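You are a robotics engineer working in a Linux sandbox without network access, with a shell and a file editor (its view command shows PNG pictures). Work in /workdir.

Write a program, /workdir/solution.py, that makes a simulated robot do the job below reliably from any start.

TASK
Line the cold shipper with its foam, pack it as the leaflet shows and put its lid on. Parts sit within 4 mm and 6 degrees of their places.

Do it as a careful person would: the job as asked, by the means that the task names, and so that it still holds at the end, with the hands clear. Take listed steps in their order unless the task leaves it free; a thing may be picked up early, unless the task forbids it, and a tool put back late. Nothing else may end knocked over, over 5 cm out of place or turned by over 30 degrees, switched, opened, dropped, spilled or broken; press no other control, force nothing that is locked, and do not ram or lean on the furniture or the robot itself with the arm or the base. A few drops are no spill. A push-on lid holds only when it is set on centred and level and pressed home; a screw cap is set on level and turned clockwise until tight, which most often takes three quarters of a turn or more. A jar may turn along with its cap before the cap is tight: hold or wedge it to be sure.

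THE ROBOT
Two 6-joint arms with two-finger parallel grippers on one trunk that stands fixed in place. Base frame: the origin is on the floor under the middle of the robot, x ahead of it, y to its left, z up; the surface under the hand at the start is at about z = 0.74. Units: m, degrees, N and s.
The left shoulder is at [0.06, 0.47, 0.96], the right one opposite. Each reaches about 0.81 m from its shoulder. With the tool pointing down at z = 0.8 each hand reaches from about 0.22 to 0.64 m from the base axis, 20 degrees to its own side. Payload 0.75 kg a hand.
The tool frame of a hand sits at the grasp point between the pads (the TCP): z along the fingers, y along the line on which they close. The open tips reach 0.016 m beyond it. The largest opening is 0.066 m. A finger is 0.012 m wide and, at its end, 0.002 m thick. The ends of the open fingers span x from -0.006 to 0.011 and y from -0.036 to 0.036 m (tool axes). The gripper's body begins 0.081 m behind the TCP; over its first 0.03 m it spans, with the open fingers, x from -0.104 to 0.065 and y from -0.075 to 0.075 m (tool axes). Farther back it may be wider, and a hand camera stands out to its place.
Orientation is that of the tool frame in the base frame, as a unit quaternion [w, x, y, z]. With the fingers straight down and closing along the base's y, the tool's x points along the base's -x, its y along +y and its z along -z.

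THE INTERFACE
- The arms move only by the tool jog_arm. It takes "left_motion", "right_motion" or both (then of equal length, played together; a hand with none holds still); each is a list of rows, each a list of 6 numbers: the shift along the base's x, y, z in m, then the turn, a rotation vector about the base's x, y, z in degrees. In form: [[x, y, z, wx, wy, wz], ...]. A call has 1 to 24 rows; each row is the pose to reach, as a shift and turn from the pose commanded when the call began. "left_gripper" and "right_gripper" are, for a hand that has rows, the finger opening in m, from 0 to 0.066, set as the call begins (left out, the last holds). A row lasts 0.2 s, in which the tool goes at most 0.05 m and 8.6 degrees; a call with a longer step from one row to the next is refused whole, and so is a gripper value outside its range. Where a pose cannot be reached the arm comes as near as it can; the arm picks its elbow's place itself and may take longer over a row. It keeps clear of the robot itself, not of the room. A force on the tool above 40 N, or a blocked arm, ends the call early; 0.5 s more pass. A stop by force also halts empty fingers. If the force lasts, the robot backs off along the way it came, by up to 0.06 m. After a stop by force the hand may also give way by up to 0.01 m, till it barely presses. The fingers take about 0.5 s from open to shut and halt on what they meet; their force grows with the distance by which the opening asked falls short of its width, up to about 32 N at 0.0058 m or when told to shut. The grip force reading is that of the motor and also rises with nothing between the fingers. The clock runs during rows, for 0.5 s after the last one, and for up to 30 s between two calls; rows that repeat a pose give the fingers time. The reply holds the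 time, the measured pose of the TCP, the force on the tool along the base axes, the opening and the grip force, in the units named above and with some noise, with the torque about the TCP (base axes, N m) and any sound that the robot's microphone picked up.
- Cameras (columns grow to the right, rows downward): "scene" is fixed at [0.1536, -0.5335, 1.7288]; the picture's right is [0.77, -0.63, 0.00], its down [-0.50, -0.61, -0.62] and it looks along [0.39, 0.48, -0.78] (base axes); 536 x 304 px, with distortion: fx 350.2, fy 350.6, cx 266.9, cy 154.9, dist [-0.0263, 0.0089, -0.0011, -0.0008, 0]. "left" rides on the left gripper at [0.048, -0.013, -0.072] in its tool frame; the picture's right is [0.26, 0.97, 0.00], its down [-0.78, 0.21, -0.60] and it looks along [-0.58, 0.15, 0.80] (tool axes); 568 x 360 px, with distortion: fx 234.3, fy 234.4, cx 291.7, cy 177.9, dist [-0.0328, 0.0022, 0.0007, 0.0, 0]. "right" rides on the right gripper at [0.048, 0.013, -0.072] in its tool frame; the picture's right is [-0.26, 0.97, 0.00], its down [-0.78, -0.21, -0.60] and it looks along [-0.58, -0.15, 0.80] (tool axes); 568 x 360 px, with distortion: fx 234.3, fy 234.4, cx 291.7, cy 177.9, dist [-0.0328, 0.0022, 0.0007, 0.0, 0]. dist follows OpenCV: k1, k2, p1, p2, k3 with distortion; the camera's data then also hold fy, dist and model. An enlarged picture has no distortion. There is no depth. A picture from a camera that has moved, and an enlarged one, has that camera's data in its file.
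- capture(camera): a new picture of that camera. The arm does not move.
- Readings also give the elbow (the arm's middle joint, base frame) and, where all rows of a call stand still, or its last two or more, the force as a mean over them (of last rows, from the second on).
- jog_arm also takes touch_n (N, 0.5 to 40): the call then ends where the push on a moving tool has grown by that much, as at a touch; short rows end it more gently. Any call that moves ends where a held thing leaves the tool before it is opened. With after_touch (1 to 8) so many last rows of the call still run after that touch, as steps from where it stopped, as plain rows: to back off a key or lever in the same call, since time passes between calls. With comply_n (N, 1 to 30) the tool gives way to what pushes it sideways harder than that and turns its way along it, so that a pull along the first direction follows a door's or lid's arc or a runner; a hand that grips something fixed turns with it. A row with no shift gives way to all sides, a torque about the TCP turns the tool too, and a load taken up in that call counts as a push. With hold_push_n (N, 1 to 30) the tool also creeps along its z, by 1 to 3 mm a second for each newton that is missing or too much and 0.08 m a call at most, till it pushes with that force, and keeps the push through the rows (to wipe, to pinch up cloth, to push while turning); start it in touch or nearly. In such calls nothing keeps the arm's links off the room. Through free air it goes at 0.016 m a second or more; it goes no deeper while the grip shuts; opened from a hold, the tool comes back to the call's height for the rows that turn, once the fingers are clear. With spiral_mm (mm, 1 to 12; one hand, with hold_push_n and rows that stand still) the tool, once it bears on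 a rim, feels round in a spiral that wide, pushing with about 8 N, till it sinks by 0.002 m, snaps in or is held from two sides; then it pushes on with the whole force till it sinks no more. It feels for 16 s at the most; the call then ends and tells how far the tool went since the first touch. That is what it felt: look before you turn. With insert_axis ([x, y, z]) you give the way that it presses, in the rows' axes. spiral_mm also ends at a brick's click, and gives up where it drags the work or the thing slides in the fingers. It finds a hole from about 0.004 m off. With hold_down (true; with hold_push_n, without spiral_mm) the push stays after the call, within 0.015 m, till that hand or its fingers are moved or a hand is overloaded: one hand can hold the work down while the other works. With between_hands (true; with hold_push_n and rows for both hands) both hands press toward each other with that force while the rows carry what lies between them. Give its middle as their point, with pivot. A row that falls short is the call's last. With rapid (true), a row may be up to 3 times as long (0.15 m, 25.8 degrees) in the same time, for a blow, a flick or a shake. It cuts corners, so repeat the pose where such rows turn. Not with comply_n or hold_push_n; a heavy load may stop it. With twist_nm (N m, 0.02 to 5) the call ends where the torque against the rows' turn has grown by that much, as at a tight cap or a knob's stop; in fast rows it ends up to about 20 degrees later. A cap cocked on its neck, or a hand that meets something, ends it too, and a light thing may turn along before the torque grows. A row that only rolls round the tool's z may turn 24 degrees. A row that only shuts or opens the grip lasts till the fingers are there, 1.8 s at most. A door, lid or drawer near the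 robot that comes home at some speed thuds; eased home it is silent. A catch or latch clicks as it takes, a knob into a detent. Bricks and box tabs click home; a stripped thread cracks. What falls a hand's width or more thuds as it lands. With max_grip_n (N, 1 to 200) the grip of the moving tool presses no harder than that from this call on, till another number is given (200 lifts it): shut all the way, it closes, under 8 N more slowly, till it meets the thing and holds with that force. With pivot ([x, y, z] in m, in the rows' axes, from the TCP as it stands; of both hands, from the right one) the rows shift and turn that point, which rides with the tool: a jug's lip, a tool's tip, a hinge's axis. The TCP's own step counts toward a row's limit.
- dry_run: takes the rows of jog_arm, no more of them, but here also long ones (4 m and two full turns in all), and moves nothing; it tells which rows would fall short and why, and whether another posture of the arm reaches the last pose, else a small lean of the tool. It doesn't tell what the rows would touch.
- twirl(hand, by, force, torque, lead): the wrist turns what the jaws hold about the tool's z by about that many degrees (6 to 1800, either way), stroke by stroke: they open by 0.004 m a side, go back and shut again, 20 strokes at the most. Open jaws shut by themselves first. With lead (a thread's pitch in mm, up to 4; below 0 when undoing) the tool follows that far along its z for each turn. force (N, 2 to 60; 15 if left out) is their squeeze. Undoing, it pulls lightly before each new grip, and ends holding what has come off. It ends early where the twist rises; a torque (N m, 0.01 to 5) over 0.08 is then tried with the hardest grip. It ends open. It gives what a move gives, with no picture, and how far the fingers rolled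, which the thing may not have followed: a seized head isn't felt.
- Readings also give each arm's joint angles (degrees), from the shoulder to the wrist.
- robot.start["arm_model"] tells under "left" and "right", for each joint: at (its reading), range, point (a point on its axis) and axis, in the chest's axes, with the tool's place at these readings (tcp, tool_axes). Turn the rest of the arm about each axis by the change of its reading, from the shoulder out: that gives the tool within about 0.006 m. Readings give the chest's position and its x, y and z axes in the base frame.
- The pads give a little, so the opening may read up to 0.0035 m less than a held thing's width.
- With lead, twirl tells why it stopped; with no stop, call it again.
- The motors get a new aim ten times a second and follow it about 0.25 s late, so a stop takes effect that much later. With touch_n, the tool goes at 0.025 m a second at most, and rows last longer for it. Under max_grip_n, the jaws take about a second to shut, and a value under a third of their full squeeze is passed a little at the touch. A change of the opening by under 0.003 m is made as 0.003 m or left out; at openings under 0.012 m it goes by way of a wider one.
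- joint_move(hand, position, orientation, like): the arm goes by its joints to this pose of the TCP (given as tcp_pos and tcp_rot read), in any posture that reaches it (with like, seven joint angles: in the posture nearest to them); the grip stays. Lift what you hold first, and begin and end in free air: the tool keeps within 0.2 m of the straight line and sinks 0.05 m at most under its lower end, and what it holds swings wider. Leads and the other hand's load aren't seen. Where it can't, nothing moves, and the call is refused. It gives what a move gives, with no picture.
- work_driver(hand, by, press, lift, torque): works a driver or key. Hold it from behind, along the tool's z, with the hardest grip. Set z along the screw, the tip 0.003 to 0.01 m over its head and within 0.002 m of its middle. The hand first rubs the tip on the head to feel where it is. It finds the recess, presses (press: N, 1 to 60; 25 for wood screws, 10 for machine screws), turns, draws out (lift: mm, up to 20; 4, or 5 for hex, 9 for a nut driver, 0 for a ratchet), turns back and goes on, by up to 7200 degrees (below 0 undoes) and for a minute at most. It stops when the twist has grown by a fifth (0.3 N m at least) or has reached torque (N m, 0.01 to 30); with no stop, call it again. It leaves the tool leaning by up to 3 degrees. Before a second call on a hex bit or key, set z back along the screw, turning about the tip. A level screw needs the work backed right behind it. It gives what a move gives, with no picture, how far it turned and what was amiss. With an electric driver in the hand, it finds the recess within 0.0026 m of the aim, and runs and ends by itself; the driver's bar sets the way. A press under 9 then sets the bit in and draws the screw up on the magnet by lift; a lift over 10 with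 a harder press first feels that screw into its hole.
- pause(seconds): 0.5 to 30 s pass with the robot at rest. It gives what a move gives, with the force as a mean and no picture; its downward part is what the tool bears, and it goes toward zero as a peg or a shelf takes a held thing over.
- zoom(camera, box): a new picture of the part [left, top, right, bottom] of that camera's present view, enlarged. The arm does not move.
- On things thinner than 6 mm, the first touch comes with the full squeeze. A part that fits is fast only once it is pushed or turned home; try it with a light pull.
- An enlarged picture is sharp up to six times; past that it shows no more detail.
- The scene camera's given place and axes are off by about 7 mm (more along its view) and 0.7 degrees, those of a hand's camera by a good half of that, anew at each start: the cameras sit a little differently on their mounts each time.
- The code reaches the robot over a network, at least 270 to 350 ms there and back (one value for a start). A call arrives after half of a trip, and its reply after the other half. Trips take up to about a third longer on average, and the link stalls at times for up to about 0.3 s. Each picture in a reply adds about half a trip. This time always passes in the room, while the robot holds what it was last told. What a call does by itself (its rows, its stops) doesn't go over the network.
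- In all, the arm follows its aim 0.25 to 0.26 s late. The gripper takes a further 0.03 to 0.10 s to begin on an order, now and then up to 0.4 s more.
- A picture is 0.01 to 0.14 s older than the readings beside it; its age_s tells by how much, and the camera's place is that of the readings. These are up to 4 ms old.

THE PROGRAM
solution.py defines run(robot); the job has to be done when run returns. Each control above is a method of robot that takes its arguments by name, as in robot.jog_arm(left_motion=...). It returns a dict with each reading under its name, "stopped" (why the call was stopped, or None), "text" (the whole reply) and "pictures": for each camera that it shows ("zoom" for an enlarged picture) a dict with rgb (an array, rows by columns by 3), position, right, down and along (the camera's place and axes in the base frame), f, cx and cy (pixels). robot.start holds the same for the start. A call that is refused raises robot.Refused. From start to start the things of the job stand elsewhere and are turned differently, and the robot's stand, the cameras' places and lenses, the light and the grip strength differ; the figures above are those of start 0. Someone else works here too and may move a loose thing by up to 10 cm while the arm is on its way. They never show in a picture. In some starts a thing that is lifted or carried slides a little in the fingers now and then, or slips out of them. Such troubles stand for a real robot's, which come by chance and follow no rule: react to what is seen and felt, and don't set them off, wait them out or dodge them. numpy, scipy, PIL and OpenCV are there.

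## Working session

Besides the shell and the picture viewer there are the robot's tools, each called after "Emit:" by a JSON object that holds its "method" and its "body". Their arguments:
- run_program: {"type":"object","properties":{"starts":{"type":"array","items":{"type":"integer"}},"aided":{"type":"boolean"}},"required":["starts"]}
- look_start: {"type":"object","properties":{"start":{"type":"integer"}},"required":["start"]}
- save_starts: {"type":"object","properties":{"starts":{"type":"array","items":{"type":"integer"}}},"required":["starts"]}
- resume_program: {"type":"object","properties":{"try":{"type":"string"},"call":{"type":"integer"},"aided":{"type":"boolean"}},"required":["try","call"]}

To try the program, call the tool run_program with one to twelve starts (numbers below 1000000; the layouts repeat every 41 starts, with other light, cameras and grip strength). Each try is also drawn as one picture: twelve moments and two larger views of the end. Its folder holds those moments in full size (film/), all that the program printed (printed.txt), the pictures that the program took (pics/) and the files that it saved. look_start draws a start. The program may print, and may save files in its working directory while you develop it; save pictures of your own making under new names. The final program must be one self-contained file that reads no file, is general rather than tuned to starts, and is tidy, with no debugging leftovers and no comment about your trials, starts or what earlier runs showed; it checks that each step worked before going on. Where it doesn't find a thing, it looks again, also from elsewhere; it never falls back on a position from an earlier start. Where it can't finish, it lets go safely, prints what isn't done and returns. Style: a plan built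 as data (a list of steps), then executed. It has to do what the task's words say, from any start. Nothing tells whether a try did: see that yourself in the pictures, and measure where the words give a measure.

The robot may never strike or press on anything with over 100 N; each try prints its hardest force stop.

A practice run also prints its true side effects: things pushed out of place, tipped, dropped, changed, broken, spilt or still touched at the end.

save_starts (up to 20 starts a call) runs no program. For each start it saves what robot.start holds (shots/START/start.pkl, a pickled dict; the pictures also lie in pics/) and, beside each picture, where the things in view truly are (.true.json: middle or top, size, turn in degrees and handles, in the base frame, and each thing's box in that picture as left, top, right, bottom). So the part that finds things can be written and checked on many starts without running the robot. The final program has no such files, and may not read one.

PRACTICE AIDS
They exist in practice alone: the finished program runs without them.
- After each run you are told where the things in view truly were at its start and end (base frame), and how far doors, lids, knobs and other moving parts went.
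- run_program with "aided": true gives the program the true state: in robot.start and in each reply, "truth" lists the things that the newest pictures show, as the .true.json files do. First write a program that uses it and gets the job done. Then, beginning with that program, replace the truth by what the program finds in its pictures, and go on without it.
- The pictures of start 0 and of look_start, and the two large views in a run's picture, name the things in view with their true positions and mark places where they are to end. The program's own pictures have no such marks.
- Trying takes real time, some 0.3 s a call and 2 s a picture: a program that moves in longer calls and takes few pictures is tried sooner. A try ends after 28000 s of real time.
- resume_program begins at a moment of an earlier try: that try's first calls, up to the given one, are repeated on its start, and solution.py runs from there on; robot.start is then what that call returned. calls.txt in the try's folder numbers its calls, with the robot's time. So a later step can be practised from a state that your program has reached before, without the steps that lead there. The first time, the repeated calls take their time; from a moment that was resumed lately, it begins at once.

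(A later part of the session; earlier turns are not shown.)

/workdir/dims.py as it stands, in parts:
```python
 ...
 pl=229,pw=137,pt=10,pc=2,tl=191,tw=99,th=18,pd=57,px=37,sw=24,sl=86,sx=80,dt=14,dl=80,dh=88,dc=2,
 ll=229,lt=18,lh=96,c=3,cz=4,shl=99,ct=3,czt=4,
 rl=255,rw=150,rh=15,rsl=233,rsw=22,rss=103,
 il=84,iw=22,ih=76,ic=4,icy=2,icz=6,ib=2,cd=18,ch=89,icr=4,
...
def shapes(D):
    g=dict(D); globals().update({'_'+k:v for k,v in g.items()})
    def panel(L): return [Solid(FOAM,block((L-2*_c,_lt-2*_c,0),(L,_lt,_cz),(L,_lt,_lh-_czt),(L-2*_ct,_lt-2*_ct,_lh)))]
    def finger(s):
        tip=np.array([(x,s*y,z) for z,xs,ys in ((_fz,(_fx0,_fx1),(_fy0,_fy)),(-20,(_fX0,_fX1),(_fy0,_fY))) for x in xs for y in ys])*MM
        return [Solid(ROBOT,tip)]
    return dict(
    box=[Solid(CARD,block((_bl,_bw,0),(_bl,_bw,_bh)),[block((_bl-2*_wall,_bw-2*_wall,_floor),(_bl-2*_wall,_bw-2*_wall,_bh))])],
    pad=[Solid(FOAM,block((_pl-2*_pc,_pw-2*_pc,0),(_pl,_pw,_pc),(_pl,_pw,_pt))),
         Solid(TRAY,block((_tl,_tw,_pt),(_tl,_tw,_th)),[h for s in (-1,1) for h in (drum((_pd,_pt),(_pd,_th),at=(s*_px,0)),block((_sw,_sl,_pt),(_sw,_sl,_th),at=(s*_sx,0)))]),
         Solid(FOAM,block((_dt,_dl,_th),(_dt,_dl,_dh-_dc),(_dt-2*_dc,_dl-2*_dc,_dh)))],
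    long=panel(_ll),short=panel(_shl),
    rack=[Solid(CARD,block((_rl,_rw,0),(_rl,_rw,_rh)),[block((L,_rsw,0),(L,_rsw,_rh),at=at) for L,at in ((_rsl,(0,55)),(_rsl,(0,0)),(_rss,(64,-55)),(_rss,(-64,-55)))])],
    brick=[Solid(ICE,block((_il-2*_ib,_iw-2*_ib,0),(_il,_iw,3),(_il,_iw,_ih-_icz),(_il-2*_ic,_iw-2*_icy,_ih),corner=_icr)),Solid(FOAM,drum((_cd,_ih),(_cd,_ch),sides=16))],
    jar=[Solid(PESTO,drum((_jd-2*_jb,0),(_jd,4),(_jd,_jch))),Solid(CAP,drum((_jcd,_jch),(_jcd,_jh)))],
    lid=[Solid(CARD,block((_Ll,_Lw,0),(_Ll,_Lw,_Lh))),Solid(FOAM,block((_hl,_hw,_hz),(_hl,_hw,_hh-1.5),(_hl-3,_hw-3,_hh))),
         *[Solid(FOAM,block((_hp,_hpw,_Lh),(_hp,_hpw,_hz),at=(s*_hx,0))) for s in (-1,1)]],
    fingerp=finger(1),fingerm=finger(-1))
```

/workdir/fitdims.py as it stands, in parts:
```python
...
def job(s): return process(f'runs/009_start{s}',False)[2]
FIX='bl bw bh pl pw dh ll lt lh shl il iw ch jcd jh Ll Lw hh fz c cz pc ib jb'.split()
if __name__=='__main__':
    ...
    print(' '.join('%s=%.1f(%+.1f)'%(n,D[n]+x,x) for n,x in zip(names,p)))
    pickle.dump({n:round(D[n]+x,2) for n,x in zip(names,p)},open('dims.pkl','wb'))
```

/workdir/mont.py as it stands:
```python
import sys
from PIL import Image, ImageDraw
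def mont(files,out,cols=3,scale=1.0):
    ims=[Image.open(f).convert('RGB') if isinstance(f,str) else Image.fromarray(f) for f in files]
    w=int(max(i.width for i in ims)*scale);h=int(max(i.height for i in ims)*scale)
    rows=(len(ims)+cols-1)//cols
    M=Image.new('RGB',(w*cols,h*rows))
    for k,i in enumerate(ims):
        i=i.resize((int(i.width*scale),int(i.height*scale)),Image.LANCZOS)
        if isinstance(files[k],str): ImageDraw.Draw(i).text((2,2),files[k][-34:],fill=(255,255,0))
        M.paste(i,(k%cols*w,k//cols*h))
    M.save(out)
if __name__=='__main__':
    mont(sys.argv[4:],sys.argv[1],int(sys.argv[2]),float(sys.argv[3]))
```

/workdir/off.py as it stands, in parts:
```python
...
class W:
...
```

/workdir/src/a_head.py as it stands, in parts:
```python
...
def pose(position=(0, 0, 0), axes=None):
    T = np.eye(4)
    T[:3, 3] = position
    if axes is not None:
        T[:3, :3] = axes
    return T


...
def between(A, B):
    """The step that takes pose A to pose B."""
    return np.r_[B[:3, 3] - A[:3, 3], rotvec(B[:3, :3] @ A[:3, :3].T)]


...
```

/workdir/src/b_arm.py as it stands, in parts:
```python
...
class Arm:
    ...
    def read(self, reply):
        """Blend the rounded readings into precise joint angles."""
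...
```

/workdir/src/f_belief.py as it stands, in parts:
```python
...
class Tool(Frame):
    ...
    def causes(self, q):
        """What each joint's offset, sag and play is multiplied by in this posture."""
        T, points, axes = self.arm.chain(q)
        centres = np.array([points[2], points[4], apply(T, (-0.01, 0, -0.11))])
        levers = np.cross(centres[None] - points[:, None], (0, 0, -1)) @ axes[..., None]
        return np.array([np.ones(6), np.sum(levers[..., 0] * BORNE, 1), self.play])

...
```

View /workdir/m.png

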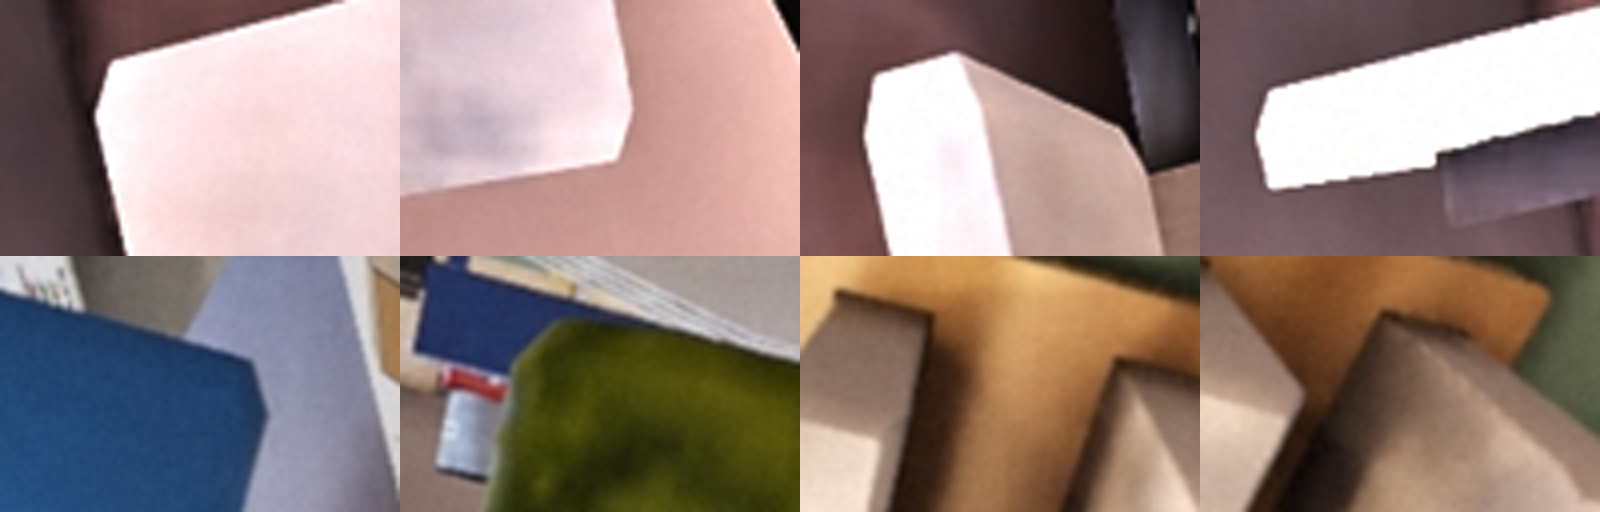

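```bash
cd /workdir && python3 - <<'E'
import pickle
d=pickle.load(open('dims.pkl','rb')); d.update(rsw=20,rss=101,rsl=231,c=3,cz=5,pc=3,ib=2.5,jb=3); pickle.dump(d,open('dims.pkl','wb'))
s=open('dims.py').read().replace('(_pl,_pw,_pc),','(_pl,_pw,5),').replace('(_il,_iw,3)','(_il,_iw,4)').replace('c=3,cz=4','c=3,cz=5').replace('pc=2','pc=3').replace('ib=2,','ib=2.5,').replace('rsl=233,rsw=22,rss=103','rsl=231,rsw=20,rss=101'); open('dims.py','w').write(s)
E
sed -i 's/ pc ib jb/ pc ib jb rsw rss rsl/' fitdims.py; for i in 1 2 3; do python3 fitdims.py > fd.txt 2>&1; done; cat fd.txt
cat > armerr.py <<'E'
from off import *
from scipy.optimize import least_squares
R=pickle.load(open('rec.pkl','rb')); U=np.repeat([MM,DEG],3)
mid=np.array([30,30,80,0,70,0])*DEG
models={'off':lambda q,c:[c[0]*2],'sag':lambda q,c:[c[0]*2,c[1]*[0,2,4,10,10,0]],'gain':lambda q,c:[c[0]*2,(q-mid)],'sincos':lambda q,c:[c[0]*2,np.sin(q-mid),np.cos(q-mid)-1],
 'gain+sag':lambda q,c:[c[0]*2,(q-mid),c[1]*[0,2,4,10,10,0]],'sincos+sag':lambda q,c:[c[0]*2,np.sin(q-mid),np.cos(q-mid)-1,c[1]*[0,2,4,10,10,0]],'gain+sag+play':lambda q,c:[c[0]*2,(q-mid),c[1]*[0,2,4,10,10,0],c[2]*.1],
 'gain+sag+gplay':lambda q,c:[c[0]*2,(q-mid),c[1]*[0,2,4,10,10,0],np.tanh(c[1]/0.003)*.3]}
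data=[]
for s,rec in R.items():
    P,st=pickle.load(open(f'runs/009_start{s}/pics.pkl','rb')); w=W(st)
    for h in HANDS:
        rs=[r for r in rec if r['cam']==h and sum(len(o['X']) for o in r['obs'] if o['kind'][0]!='f')>500]; t=w.tool[h]; ca=[]
        for r in rs: t.play=r['side'][h]; ca.append(t.causes(r['q'][h]))
        data.append((s,h,rs,t,w.cam[h].local,ca))
for name,m in models.items():
  for base in (0,1):
    O=[];X=[]
    for s,h,rs,t,M,ca in data:
        B=[np.array(m(r['q'][h],c))*DEG for r,c in zip(rs,ca)]; n=B[0].size
        def res(x,raw=False):
            e=x[:n].reshape(-1,6); Mx=M@pose(x[n:n+3]*3*MM,rot(x[n+3:n+6]*0.4*DEG)); B0=pose(t.arm.shoulder)@pose(x[n+6:n+9]*2*MM*base,rot(x[n+9:]*0.4*DEG*base))@pose(-t.arm.shoulder)
            o=np.array([between(np.eye(4),inv(B0@t.arm.fk(r['q'][h]+(c*e).sum(0)))@r['C']@inv(Mx))/U for r,c in zip(rs,B)])
            return o if raw else np.r_[(o/[.4,.4,.4,.1,.1,.1]).ravel(),x]
        x=least_squares(res,np.zeros(n+12),max_nfev=5).x; O.append(res(x,True)); X.append(x)
    print(name,base,(1.48*np.median(np.abs(np.concatenate(O)),0)).round(2))
    if name=='gain+sag+gplay' and base: print(np.mean(X,0).reshape(-1,6).round(2),'\n',np.std(X,0).reshape(-1,6).round(2))
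for s,rec in R.items():
  for cam in ('scene','left','right'):
    c,m,num,X=(np.concatenate([r['col'][k] for r in rec if r['cam']==cam]) for k in range(4))
    f=np.log(c+10); f=np.c_[f[:,0]-f[:,1],f[:,2]-f[:,1],f.max(1)]
    ok=(num>=0)&((m!=BENCH)|((X[:,0]>.38)&(X[:,0]<.65)&(np.abs(X[:,1])<.35)))
    print(s,cam[0],*[' %s %s'%('BCFTIGPR'[k],' '.join('%.2f'%v for v in np.median(f[ok&(m==k)],0)[:2])) for k in (0,1,2,4,5,7)])
c,m,num,X=(np.concatenate([r['col'][k] for rec in R.values() for r in rec]) for k in range(4))
f=np.log(c+10); f=np.c_[f[:,0]-f[:,1],f[:,2]-f[:,1],f.max(1)]
ok=(num>=0)&((m!=BENCH)|((X[:,0]>.38)&(X[:,0]<.65)&(np.abs(X[:,1])<.35)))
im=np.zeros((500,1500,3),np.uint8); cols=[(0,140,90),(255,140,0),(255,255,255),(255,0,255),(0,120,255),(0,255,0),(200,200,0),(255,0,0)]
for k in (6,7,4,5,1,0,2,3):
    g=f[ok&(m==k)]; g=g[np.random.permutation(len(g))[:5000]]
    for j,(u,v) in enumerate(((g[:,0]*160+310,150-g[:,1]*160),(g[:,0]*160+310,(5.7-g[:,2])*160),(g[:,1]*160+350,(5.7-g[:,2])*160))): im[np.clip(v,0,499).astype(int),j*500+np.clip(u,0,499).astype(int)]=cols[k]
im[:,[310,810,1350]]=90; im[150,:500]=90; im[[112,272,432],500:]=90
cv2.imwrite('m.png',im[...,::-1])
E
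python3 armerr.py
```

```text
wall=3.2(+0.0) floor=4.2(+0.0) pt=10.3(+0.2) tl=192.6(-0.0) tw=100.9(+0.0) th=19.8(+0.2) pd=55.8(+0.0) px=36.1(+0.0) sw=23.7(-0.0) sl=85.7(+0.0) sx=79.7(-0.0) dt=10.7(+0.0) dl=71.2(-0.0) dc=2.2(-0.2) ct=1.9(-0.0) czt=6.3(+0.1) rl=252.1(+0.1) rw=150.7(+0.1) rh=15.6(-0.0) ih=74.5(+0.0) ic=5.6(+0.0) icy=2.8(+0.0) icz=6.3(-0.0) cd=17.2(+0.0) icr=4.3(-0.0) jd=53.9(-0.0) jch=69.2(-0.0) Lh=32.1(-0.0) hl=98.9(+0.0) hw=15.6(+0.0) hz=45.6(-0.0) hp=8.6(-0.0) hx=44.6(+0.0) hpw=14.2(+0.0) fx0=0.8(-0.0) fx1=10.8(-0.0) fy=1.6(+0.0) fX0=-5.2(-0.0) fX1=19.9(+0.0) fY=11.6(-0.1) fy0=0.4(+0.0)
off 0 [0.86 1.01 1.14 0.15 0.15 0.11]
off 1 [0.32 0.39 0.38 0.11 0.1  0.09]
sag 0 [0.89 1.01 0.67 0.19 0.17 0.09]
sag 1 [0.37 0.39 0.34 0.12 0.1  0.09]
gain 0 [0.65 0.75 0.56 0.18 0.16 0.1 ]
gain 1 [0.32 0.34 0.4  0.11 0.11 0.08]
sincos 0 [0.53 0.64 0.67 0.19 0.17 0.11]
sincos 1 [0.31 0.35 0.36 0.12 0.11 0.07]
gain+sag 0 [0.57 0.74 0.59 0.18 0.16 0.09]
gain+sag 1 [0.35 0.32 0.34 0.11 0.1  0.09]
sincos+sag 0 [0.56 0.62 0.55 0.17 0.15 0.11]
sincos+sag 1 [0.31 0.31 0.33 0.11 0.09 0.07]
gain+sag+play 0 [0.55 0.65 0.63 0.17 0.15 0.1 ]
gain+sag+play 1 [0.35 0.33 0.36 0.11 0.1  0.07]
gain+sag+gplay 0 [0.57 0.74 0.63 0.17 0.15 0.11]
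gain+sag+gplay 1 [0.35 0.33 0.36 0.1  0.09 0.08]
[[-0.04 -0.02 -0.12  0.1   0.3  -0.01]
 [-0.02 -0.03  0.26  0.11  0.2   0.01]
 [-0.    0.16  0.07  0.11 -0.15  0.  ]
 [-0.    0.01 -0.02  0.03 -0.06 -0.01]
 [ 0.25  0.32 -0.29 -0.27 -0.27 -0.14]
 [ 0.88  0.02  0.17  0.01 -0.28 -0.02]] 
 [[0.34 0.38 0.34 1.17 0.81 1.09]
 [0.19 0.33 0.23 0.44 0.27 0.1 ]
 [0.   0.27 0.23 0.54 0.43 0.  ]
 [0.   0.06 0.05 0.15 0.13 0.42]
 [0.85 0.55 1.57 0.56 0.49 0.31]
 [2.57 1.25 0.55 0.61 0.82 0.07]]
0 s  B -0.07 -0.25  C 0.31 -0.51  F 0.10 -0.10  I -0.68 0.46  G -0.46 -0.68  R 0.17 -0.05
0 l  B -0.04 -0.28  C 0.38 -0.56  F 0.11 -0.10  I -0.45 0.21  G -0.37 -0.72  R 0.18 -0.09
0 r  B -0.09 -0.21  C 0.27 -0.44  F 0.05 -0.03  I -0.69 0.43  G -0.58 -0.66  R 0.11 -0.04
1 s  B -0.06 -0.22  C 0.36 -0.53  F 0.08 -0.06  I -0.49 0.25  G -0.44 -0.64  R nan nan
1 l  B -0.08 -0.25  C 0.33 -0.51  F 0.07 -0.06  I -0.52 0.31  G -0.38 -0.48  R 0.13 -0.05
1 r  B -0.09 -0.20  C 0.25 -0.43  F 0.04 -0.03  I -0.81 0.35  G -0.47 -0.61  R 0.12 -0.05
5 s  B -0.07 -0.24  C 0.26 -0.49  F 0.08 -0.08  I -0.50 0.25  G -0.42 -0.63  R 0.06 -0.06
5 l  B -0.03 -0.26  C 0.36 -0.53  F 0.11 -0.09  I -0.10 0.05  G -0.27 -0.51  R 0.15 -0.08
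5 r  B -0.06 -0.24  C 0.24 -0.45  F 0.05 -0.05  I -0.60 0.35  G -0.41 -0.61  R 0.11 -0.06
9 s  B -0.13 -0.23  C 0.30 -0.55  F 0.07 -0.08  I -0.59 0.25  G -0.55 -0.61  R nan nan
9 l  B -0.07 -0.26  C 0.34 -0.51  F 0.09 -0.07  I -0.61 0.30  G -0.54 -0.44  R 0.11 -0.03
9 r  B -0.12 -0.23  C 0.21 -0.41  F 0.04 -0.04  I -0.71 0.35  G -0.55 -0.69  R 0.06 -0.06
18 s  B -0.01 -0.21  C 0.30 -0.47  F 0.13 -0.07  I -0.68 0.35  G -0.30 -0.46  R 0.20 -0.04
18 l  B -0.06 -0.21  C 0.31 -0.46  F 0.06 -0.03  I -0.60 0.28  G -0.42 -0.46  R 0.13 -0.02
18 r  B -0.08 -0.16  C 0.19 -0.35  F 0.02 -0.00  I -0.55 0.30  G -0.29 -0.38  R 0.08 -0.01
numpy/_core/fromnumeric.py:3860: RuntimeWarning: Mean of empty slice.
  return _methods._mean(a, axis=axis, dtype=dtype,
numpy/_core/_methods.py:136: RuntimeWarning: invalid value encountered in divide
  ret = um.true_divide(
```

View /workdir/m.png

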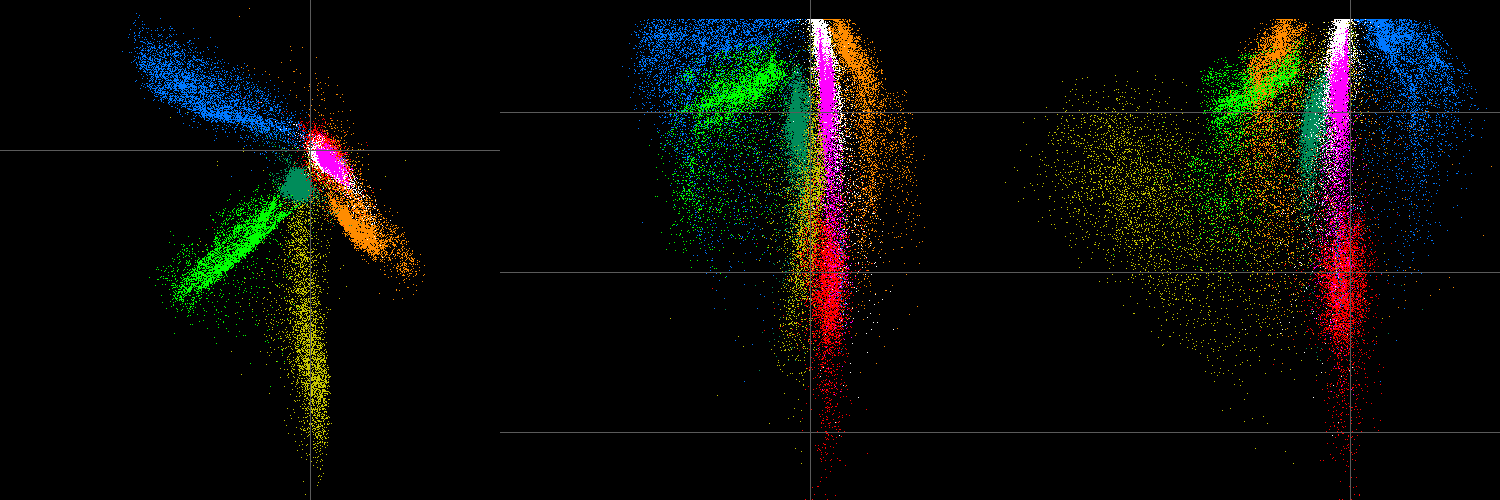

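```bash
cd /workdir; ls -la . src
```

```text
.:
total 92640
drwxr-xr-x  8 agent agent     4096 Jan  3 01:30 .
drwxr-xr-x 22 root  root      4096 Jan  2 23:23 ..
drwxr-xr-x  2 agent agent     4096 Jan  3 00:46 __pycache__
-rw-r--r--  1 agent agent     3090 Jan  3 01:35 armerr.py
-rw-r--r--  1 agent agent     1102 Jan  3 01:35 dims.pkl
-rw-r--r--  1 agent agent     2064 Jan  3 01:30 dims.py
-rw-r--r--  1 agent agent     3844 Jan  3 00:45 explore.py
-rw-r--r--  1 agent agent      581 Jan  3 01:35 fd.txt
-rw-r--r--  1 agent agent     2432 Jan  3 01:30 fitdims.py
-rw-r--r--  1 agent agent      915 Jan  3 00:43 layouts.py
-rw-r--r--  1 agent agent   119490 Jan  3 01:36 m.png
-rw-r--r--  1 agent agent      693 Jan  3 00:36 mont.py
-rw-r--r--  1 agent agent     5072 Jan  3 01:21 off.py
drwxr-xr-x  2 agent agent     4096 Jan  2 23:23 pics
-rw-r--r--  1 agent agent 94655643 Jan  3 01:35 rec.pkl
drwxr-xr-x 13 agent agent     4096 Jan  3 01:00 runs
drwxr-xr-x 32 agent agent     4096 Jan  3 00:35 shots
-rw-r--r--  1 agent agent     1656 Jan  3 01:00 solution.py
drwxr-xr-x  2 agent agent     4096 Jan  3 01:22 src
drwxr-xr-x  3 agent agent     4096 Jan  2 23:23 start0

src:
total 48
drwxr-xr-x 2 agent agent  4096 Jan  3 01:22 .
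drwxr-xr-x 8 agent agent  4096 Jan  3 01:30 ..
-rw-r--r-- 1 agent agent  1887 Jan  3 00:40 a_head.py
-rw-r--r-- 1 agent agent  5277 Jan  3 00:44 b_arm.py
-rw-r--r-- 1 agent agent  3646 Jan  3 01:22 c_shapes.py
-rw-r--r-- 1 agent agent  3087 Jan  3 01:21 e_picture.py
-rw-r--r-- 1 agent agent  6924 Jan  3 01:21 f_belief.py
-rw-r--r-- 1 agent agent 10478 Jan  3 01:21 g_track.py
```

```bash
cd /workdir; cat src/a_head.py src/b_arm.py src/c_shapes.py src/e_picture.py
```

```text
"""Line a cold shipper with foam, pack it as its leaflet shows and put the lid on."""
import cv2
import numpy as np
from scipy import ndimage
from scipy.spatial import ConvexHull
from scipy.spatial.transform import Rotation

DEG = np.pi / 180
MM = 0.001
TABLE = 0.74
HANDS = ("left", "right")
OTHER = {"left": "right", "right": "left"}


# ---------------------------------------------------------------- rigid poses

def rot(vector):
    return cv2.Rodrigues(np.asarray(vector, float))[0]


def rotvec(matrix):
    return Rotation.from_matrix(matrix).as_rotvec()


def pose(position=(0, 0, 0), axes=None):
    T = np.eye(4)
    T[:3, 3] = position
    if axes is not None:
        T[:3, :3] = axes
    return T


def flat(x, y, yaw, z=TABLE):
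    return pose((x, y, z), rot((0, 0, yaw)))


def inv(T):
    return pose(-T[:3, :3].T @ T[:3, 3], T[:3, :3].T)


def apply(T, points):
    return np.asarray(points, float) @ T[:3, :3].T + T[:3, 3]


def moved(T, step):
    """T shifted by step[:3] and turned about its own origin by step[3:], in base axes."""
    return pose(T[:3, 3] + step[:3], rot(step[3:]) @ T[:3, :3])


def between(A, B):
    """The step that takes pose A to pose B."""
    return np.r_[B[:3, 3] - A[:3, 3], rotvec(B[:3, :3] @ A[:3, :3].T)]


def raised(T, height):
    return pose((0, 0, height)) @ T


def yaw_of(T):
    return np.arctan2(T[1, 0] - T[0, 1], T[0, 0] + T[1, 1])


def wrap(angle, period=2 * np.pi):
    return (angle + period / 2) % period - period / 2


def unit(vector):
    vector = np.asarray(vector, float)
    return vector / np.maximum(np.linalg.norm(vector, axis=-1, keepdims=True), 1e-12)


DOWN = np.diag([-1.0, 1.0, -1.0])


def tool_pose(position, heading=0.0, lean=0.0):
    """Fingers down with the camera facing `heading`; `lean` swings the tips that way."""
    return pose(position, rot((0, 0, heading)) @ rot((0, -lean, 0)) @ DOWN)


# ---------------------------------------------------------------- the arms

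class Trouble(Exception):
    """A step did not work out."""


JOINTS = [0, 1, 3, 4, 5, 6]
FRICTION_LAG = np.array([0.27, 0.78, 0.42, 0.25, 0.15, 0.25]) * DEG
OPEN = 0.066


class Arm:
    """Kinematics of one arm, and how far its soft joints trail their commands."""

    def __init__(self, hand, start):
        model = start["arm_model"][hand]
        chest = np.round(start["chest position"], 2)
        self.hand = hand
        self.zero = np.array(model["at"])[JOINTS] * DEG
        self.limits = np.array(model["range"])[JOINTS] * DEG + [4 * DEG, -4 * DEG]
        self.limits[2, 0] = 24 * DEG
        self.limits[4, 0] = 12 * DEG
        self.points = np.array(model["point"])[JOINTS] + chest
        self.axes = unit(np.array(model["axis"])[JOINTS])
        self.shoulder = self.points[1]
        axes = Rotation.from_matrix(np.array(model["tool_axes"]).T).as_matrix()
        self.home = pose(np.array(model["tcp"]) + chest, axes)
        self.command = self.home.copy()
        self.command_known = False
        self.lag = np.array([-FRICTION_LAG, FRICTION_LAG])
        self.side = np.zeros(6)
        self.grip = OPEN
        self.read(start)

    def chain(self, q):
        """Tool pose, and a point on each joint's axis with that axis."""
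        R, t, points, axes = np.eye(3), np.zeros(3), [], []
        for point, axis, angle in zip(self.points, self.axes, q - self.zero):
            points.append(R @ point + t)
            axes.append(R @ axis)
            R = R @ rot(axis * angle)
            t = points[-1] - R @ point
        return pose(t, R) @ self.home, np.array(points), np.array(axes)

    def fk(self, q):
        return self.chain(q)[0]

    def jacobian(self, q):
        T, points, axes = self.chain(q)
        return T, np.c_[np.cross(axes, T[:3, 3] - points), axes].T

    def seed(self, T):
        """Rough joint angles for a pose, with the elbow up and the wrist bent down."""
        wrist = apply(T @ inv(self.home), self.points[4]) - self.shoulder
        upper, fore = np.linalg.norm(self.points[[2, 4]] - self.points[[1, 2]], axis=1)
        half = np.arccos(min(np.linalg.norm(wrist) / (upper + fore), 0.985))
        slope = np.arctan2(np.hypot(*wrist[:2]), wrist[2])
        bearing = np.arctan2(wrist[1], wrist[0])
        sense = np.sign(self.axes[0, 2])
        roll = wrap(bearing - yaw_of(T @ pose(axes=DOWN)))
        crank = 11.3 * DEG
        return np.array([sense * bearing, slope - half - crank, 2 * half + crank, 0,
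                         max(np.pi - slope - half, 0.5), sense * roll])

    def ik(self, T, q=None):
        """Joint angles that read as pose T, or None."""
        q = self.seed(T) if q is None else q.copy()
        for _ in range(25):
            here, J = self.jacobian(q)
            error = between(here, T)
            if np.abs(error).max() < 2e-5:
                q[5] = wrap(q[5])
                inside = np.all(q >= self.limits[:, 0]) and np.all(q <= self.limits[:, 1])
                return q if inside else None
            step = np.linalg.solve(J.T @ J + 1e-6 * np.eye(6), J.T @ error)
            q += step * min(1, 0.35 / np.abs(step).max())
            q[2] = max(q[2], 15 * DEG)
        return None

    def read(self, reply):
        """Blend the rounded readings into precise joint angles."""
        angles = np.array(reply[self.hand + "_joint angles"])[JOINTS] * DEG
        w, *xyz = reply[self.hand + "_tcp_rot"]
        told = pose(reply[self.hand + "_tcp_pos"], Rotation.from_quat([*xyz, w]).as_matrix())
        T, J = self.jacobian(angles)
        weight = 1 / np.repeat([0.15 * MM, 0.12 * DEG], 3)
        A = np.r_[J * weight[:, None], np.eye(6) / (0.04 * DEG)]
        b = np.r_[between(T, told) * weight, np.zeros(6)]
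        self.q = angles + np.linalg.lstsq(A, b, rcond=None)[0]
        self.reading = self.fk(self.q)
        self.width = reply[self.hand + "_width"]

    def lead(self, path, start):
        """Commands that make the joints follow `path` in spite of their friction."""
        commands = []
        for before, q in zip([start, *path], path):
            self.side = np.clip(self.side + (q - before) / (0.03 * DEG), -1, 1)
            share = (self.side + 1) / 2
            commands.append(q + self.lag[0] * (1 - share) + self.lag[1] * share)
        return commands

    def learn(self, commanded, before):
        """Update the lag from where a gentle move through free air has ended."""
        seen, went = commanded - self.q, self.q - before
        for j in range(6):
            k = int(self.side[j] > 0)
            change = np.clip(seen[j] - self.lag[k, j], -2 * DEG, 2 * DEG)
            if abs(self.side[j]) == 1 and abs(went[j]) > 3 * DEG:
                self.lag[:, j] += 0.8 * change
            elif abs(self.side[j]) == 1 and went[j] * self.side[j] > 0.06 * DEG:
                self.lag[k, j] += 0.8 * change
                self.lag[1 - k, j] += 0.3 * change
            elif change * self.side[j] > 0:
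                self.lag[k, j] += change
        middle, half = self.lag.mean(0), (self.lag[1] - self.lag[0]) / 2
        half = np.clip(half, 0.3 * FRICTION_LAG, 3 * FRICTION_LAG)
        self.lag = np.array([middle - half, middle + half])


# ---------------------------------------------------------------- shapes

BENCH, CARD, FOAM, TRAY, ICE, CAP, PESTO, ROBOT, UNKNOWN = range(9)


def block(*rings, at=(0, 0), corner=0):
    """Corners of stacked rectangles, each (length, width, height above the foot) in mm."""
    arc = np.linspace(0, np.pi / 2, 4 if corner else 1)
    return MM * np.array([
        (at[0] + sx * (length / 2 - corner + corner * np.cos(a)),
         at[1] + sy * (width / 2 - corner + corner * np.sin(a)), z)
        for length, width, z in rings for sx in (-1, 1) for sy in (-1, 1) for a in arc])


def drum(*rings, at=(0, 0), sides=24):
    """Points on stacked circles, each (diameter, height above the foot) in mm."""
    return MM * np.array([
        (at[0] + diameter / 2 * np.cos(a), at[1] + diameter / 2 * np.sin(a), z)
        for diameter, z in rings for a in np.arange(sides) * 2 * np.pi / sides])


class Convex:
    """Planes and edges of the hull of some points."""

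    def __init__(self, points):
        hull, self.points = ConvexHull(points), points
        _, first = np.unique(np.round(hull.equations, 5) + 0.0, axis=0, return_index=True)
        self.planes = hull.equations[first]
        normals, ends, faces = hull.equations[:, :3], [], []
        for i, neighbours in enumerate(hull.neighbors):
            for k, j in enumerate(neighbours):
                if i < j and normals[i] @ normals[j] < 0.9999:
                    ends.append(points[np.delete(hull.simplices[i], k)])
                    faces.append(normals[[i, j]])
        self.ends, self.faces = np.array(ends), np.array(faces)
        self.sharp = np.sum(self.faces[:, 0] * self.faces[:, 1], 1) < np.cos(36 * DEG)

    def cross(self, eye, rays):
        """Where rays enter and leave, and through which planes."""
        speed = rays @ self.planes[:, :3].T
        speed[np.abs(speed) < 1e-12] = 1e-12
        t = -(self.planes[:, :3] @ eye + self.planes[:, 3]) / speed
        entering, leaving = np.where(speed < 0, t, -np.inf), np.where(speed > 0, t, np.inf)
        return entering.max(1), leaving.min(1), entering.argmax(1), leaving.argmin(1)

    def edges(self, eye, hollow=False):
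        facing = np.einsum("ijk,ik->ij", self.faces, eye - self.ends[:, 0]) > 0
        outline = facing[:, 0] != facing[:, 1]
        return self.ends[self.sharp if hollow else outline | self.sharp & facing[:, 0]]


class Solid:
    """A convex piece of one material, less some convex hollows."""

    def __init__(self, material, points, hollows=(), exact=True):
        self.material, self.points, self.exact = material, points, exact
        self.body = Convex(points)
        self.hollows = [Convex(hollow) for hollow in hollows]
        self.centre = (points.min(0) + points.max(0)) / 2
        self.radius = np.linalg.norm(points - self.centre, axis=1).max()

    def hit(self, eye, rays):
        """The rays that meet this solid, their distances and the surface normals there."""
        to = self.centre - eye
        near = np.flatnonzero(to @ to - (unit(rays) @ to) ** 2 < self.radius ** 2)
        t, out, face, _ = self.body.cross(eye, rays[near])
        normal = self.body.planes[face, :3]
        for hollow in self.hollows:
            first, last, _, face = hollow.cross(eye, rays[near])
            inside = (first < t + 1e-7) & (last > t)
            t = np.where(inside, last, t)
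            normal[inside] = -hollow.planes[face[inside], :3]
        met = (t > 0) & (t < out - 1e-7)
        return near[met], t[met], normal[met]

    def edges(self, eye):
        return np.concatenate([self.body.edges(eye), *(h.edges(eye, True) for h in self.hollows)])


# ---------------------------------------------------------------- pictures

# Per material: mean and spread of log(red/green), log(blue/green) and log(brightness).
COLOURS = [
    (BENCH, (-0.20, -0.26, 4.8), (0.11, 0.09, 0.5)),
    (CARD, (0.30, -0.45, 5.3), (0.09, 0.15, 0.3)),
    (CARD, (0.48, -0.70, 4.7), (0.13, 0.22, 0.5)),
    (FOAM, (0.07, -0.05, 5.2), (0.06, 0.07, 0.35)),
    (ICE, (-0.85, 0.38, 5.2), (0.40, 0.14, 0.5)),
    (CAP, (-0.60, -0.68, 4.9), (0.20, 0.20, 0.5)),
    (PESTO, (-0.05, -1.00, 4.3), (0.10, 0.40, 0.5)),
    (ROBOT, (0.05, 0.00, 3.7), (0.10, 0.12, 0.4)),
]
ALBEDO = np.array([0.3, 0.5, 0.9, 0.45, 0.4, 0.3, 0.15, 0.05, 0.3])


class Picture:
    """A picture, the frame of its camera, and how likely each pixel shows each material."""

    def __init__(self, data, camera):
        self.camera = camera
        self.f = np.array([data["f"], data.get("fy", data["f"])])
        self.centre = np.array([data["cx"], data["cy"]])
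        self.dist = data.get("dist", np.zeros(5))
        self.rgb = cv2.GaussianBlur(np.asarray(data["rgb"], np.float32), (0, 0), 0.6)
        self.size = np.array(self.rgb.shape[1::-1])
        self.chance = self.classify()

    def features(self):
        red, green, blue = cv2.split(np.log(self.rgb + 10))
        return np.dstack([red - green, blue - green, np.maximum(np.maximum(red, green), blue)])

    def classify(self):
        features = self.features()
        chance = np.zeros((*features.shape[:2], UNKNOWN + 1), np.float32)
        for material, mean, spread in COLOURS:
            off = (features - np.float32(mean)) / np.float32(spread)
            far = np.einsum("ijk,ijk->ij", off, off)
            chance[..., material] += (1 + far / 8) ** -5.5 / np.float32(np.prod(spread) ** 0.5)
        chance[..., UNKNOWN] = 1e-4
        chance /= chance.sum(2, keepdims=True)
        chance[..., TRAY] = chance[..., FOAM] + 0.5 * chance[..., ROBOT]
        return chance

    def pixels(self, plane):
        """Pixel places of points given on the plane at unit depth."""
        k1, k2, p1, p2, k3 = self.dist
        x, y = plane[..., 0], plane[..., 1]
        r2 = np.minimum(x * x + y * y, 4)
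        gain = 1 + r2 * (k1 + r2 * (k2 + r2 * k3))
        bent = np.stack([x * gain + 2 * p1 * x * y + p2 * (r2 + 2 * x * x),
                         y * gain + 2 * p2 * x * y + p1 * (r2 + 2 * y * y)], -1)
        return bent * self.f + self.centre

    def project(self, points):
        local = apply(inv(self.camera.world()), points)
        return self.pixels(np.clip(local[..., :2] / np.maximum(local[..., 2:], 1e-4), -9, 9))

    def contains(self, pixels, margin=1):
        return np.all((pixels >= margin) & (pixels <= self.size - 1 - margin), -1)

    def colours(self, pixels):
        return cv2.remap(self.rgb, pixels.astype(np.float32), None, cv2.INTER_LINEAR,
                         borderMode=cv2.BORDER_REPLICATE)

    def chances(self, pixels, material):
        index = np.clip(np.rint(pixels), 0, self.size - 1).astype(int)
        return self.chance[index[..., 1], index[..., 0], material]
```

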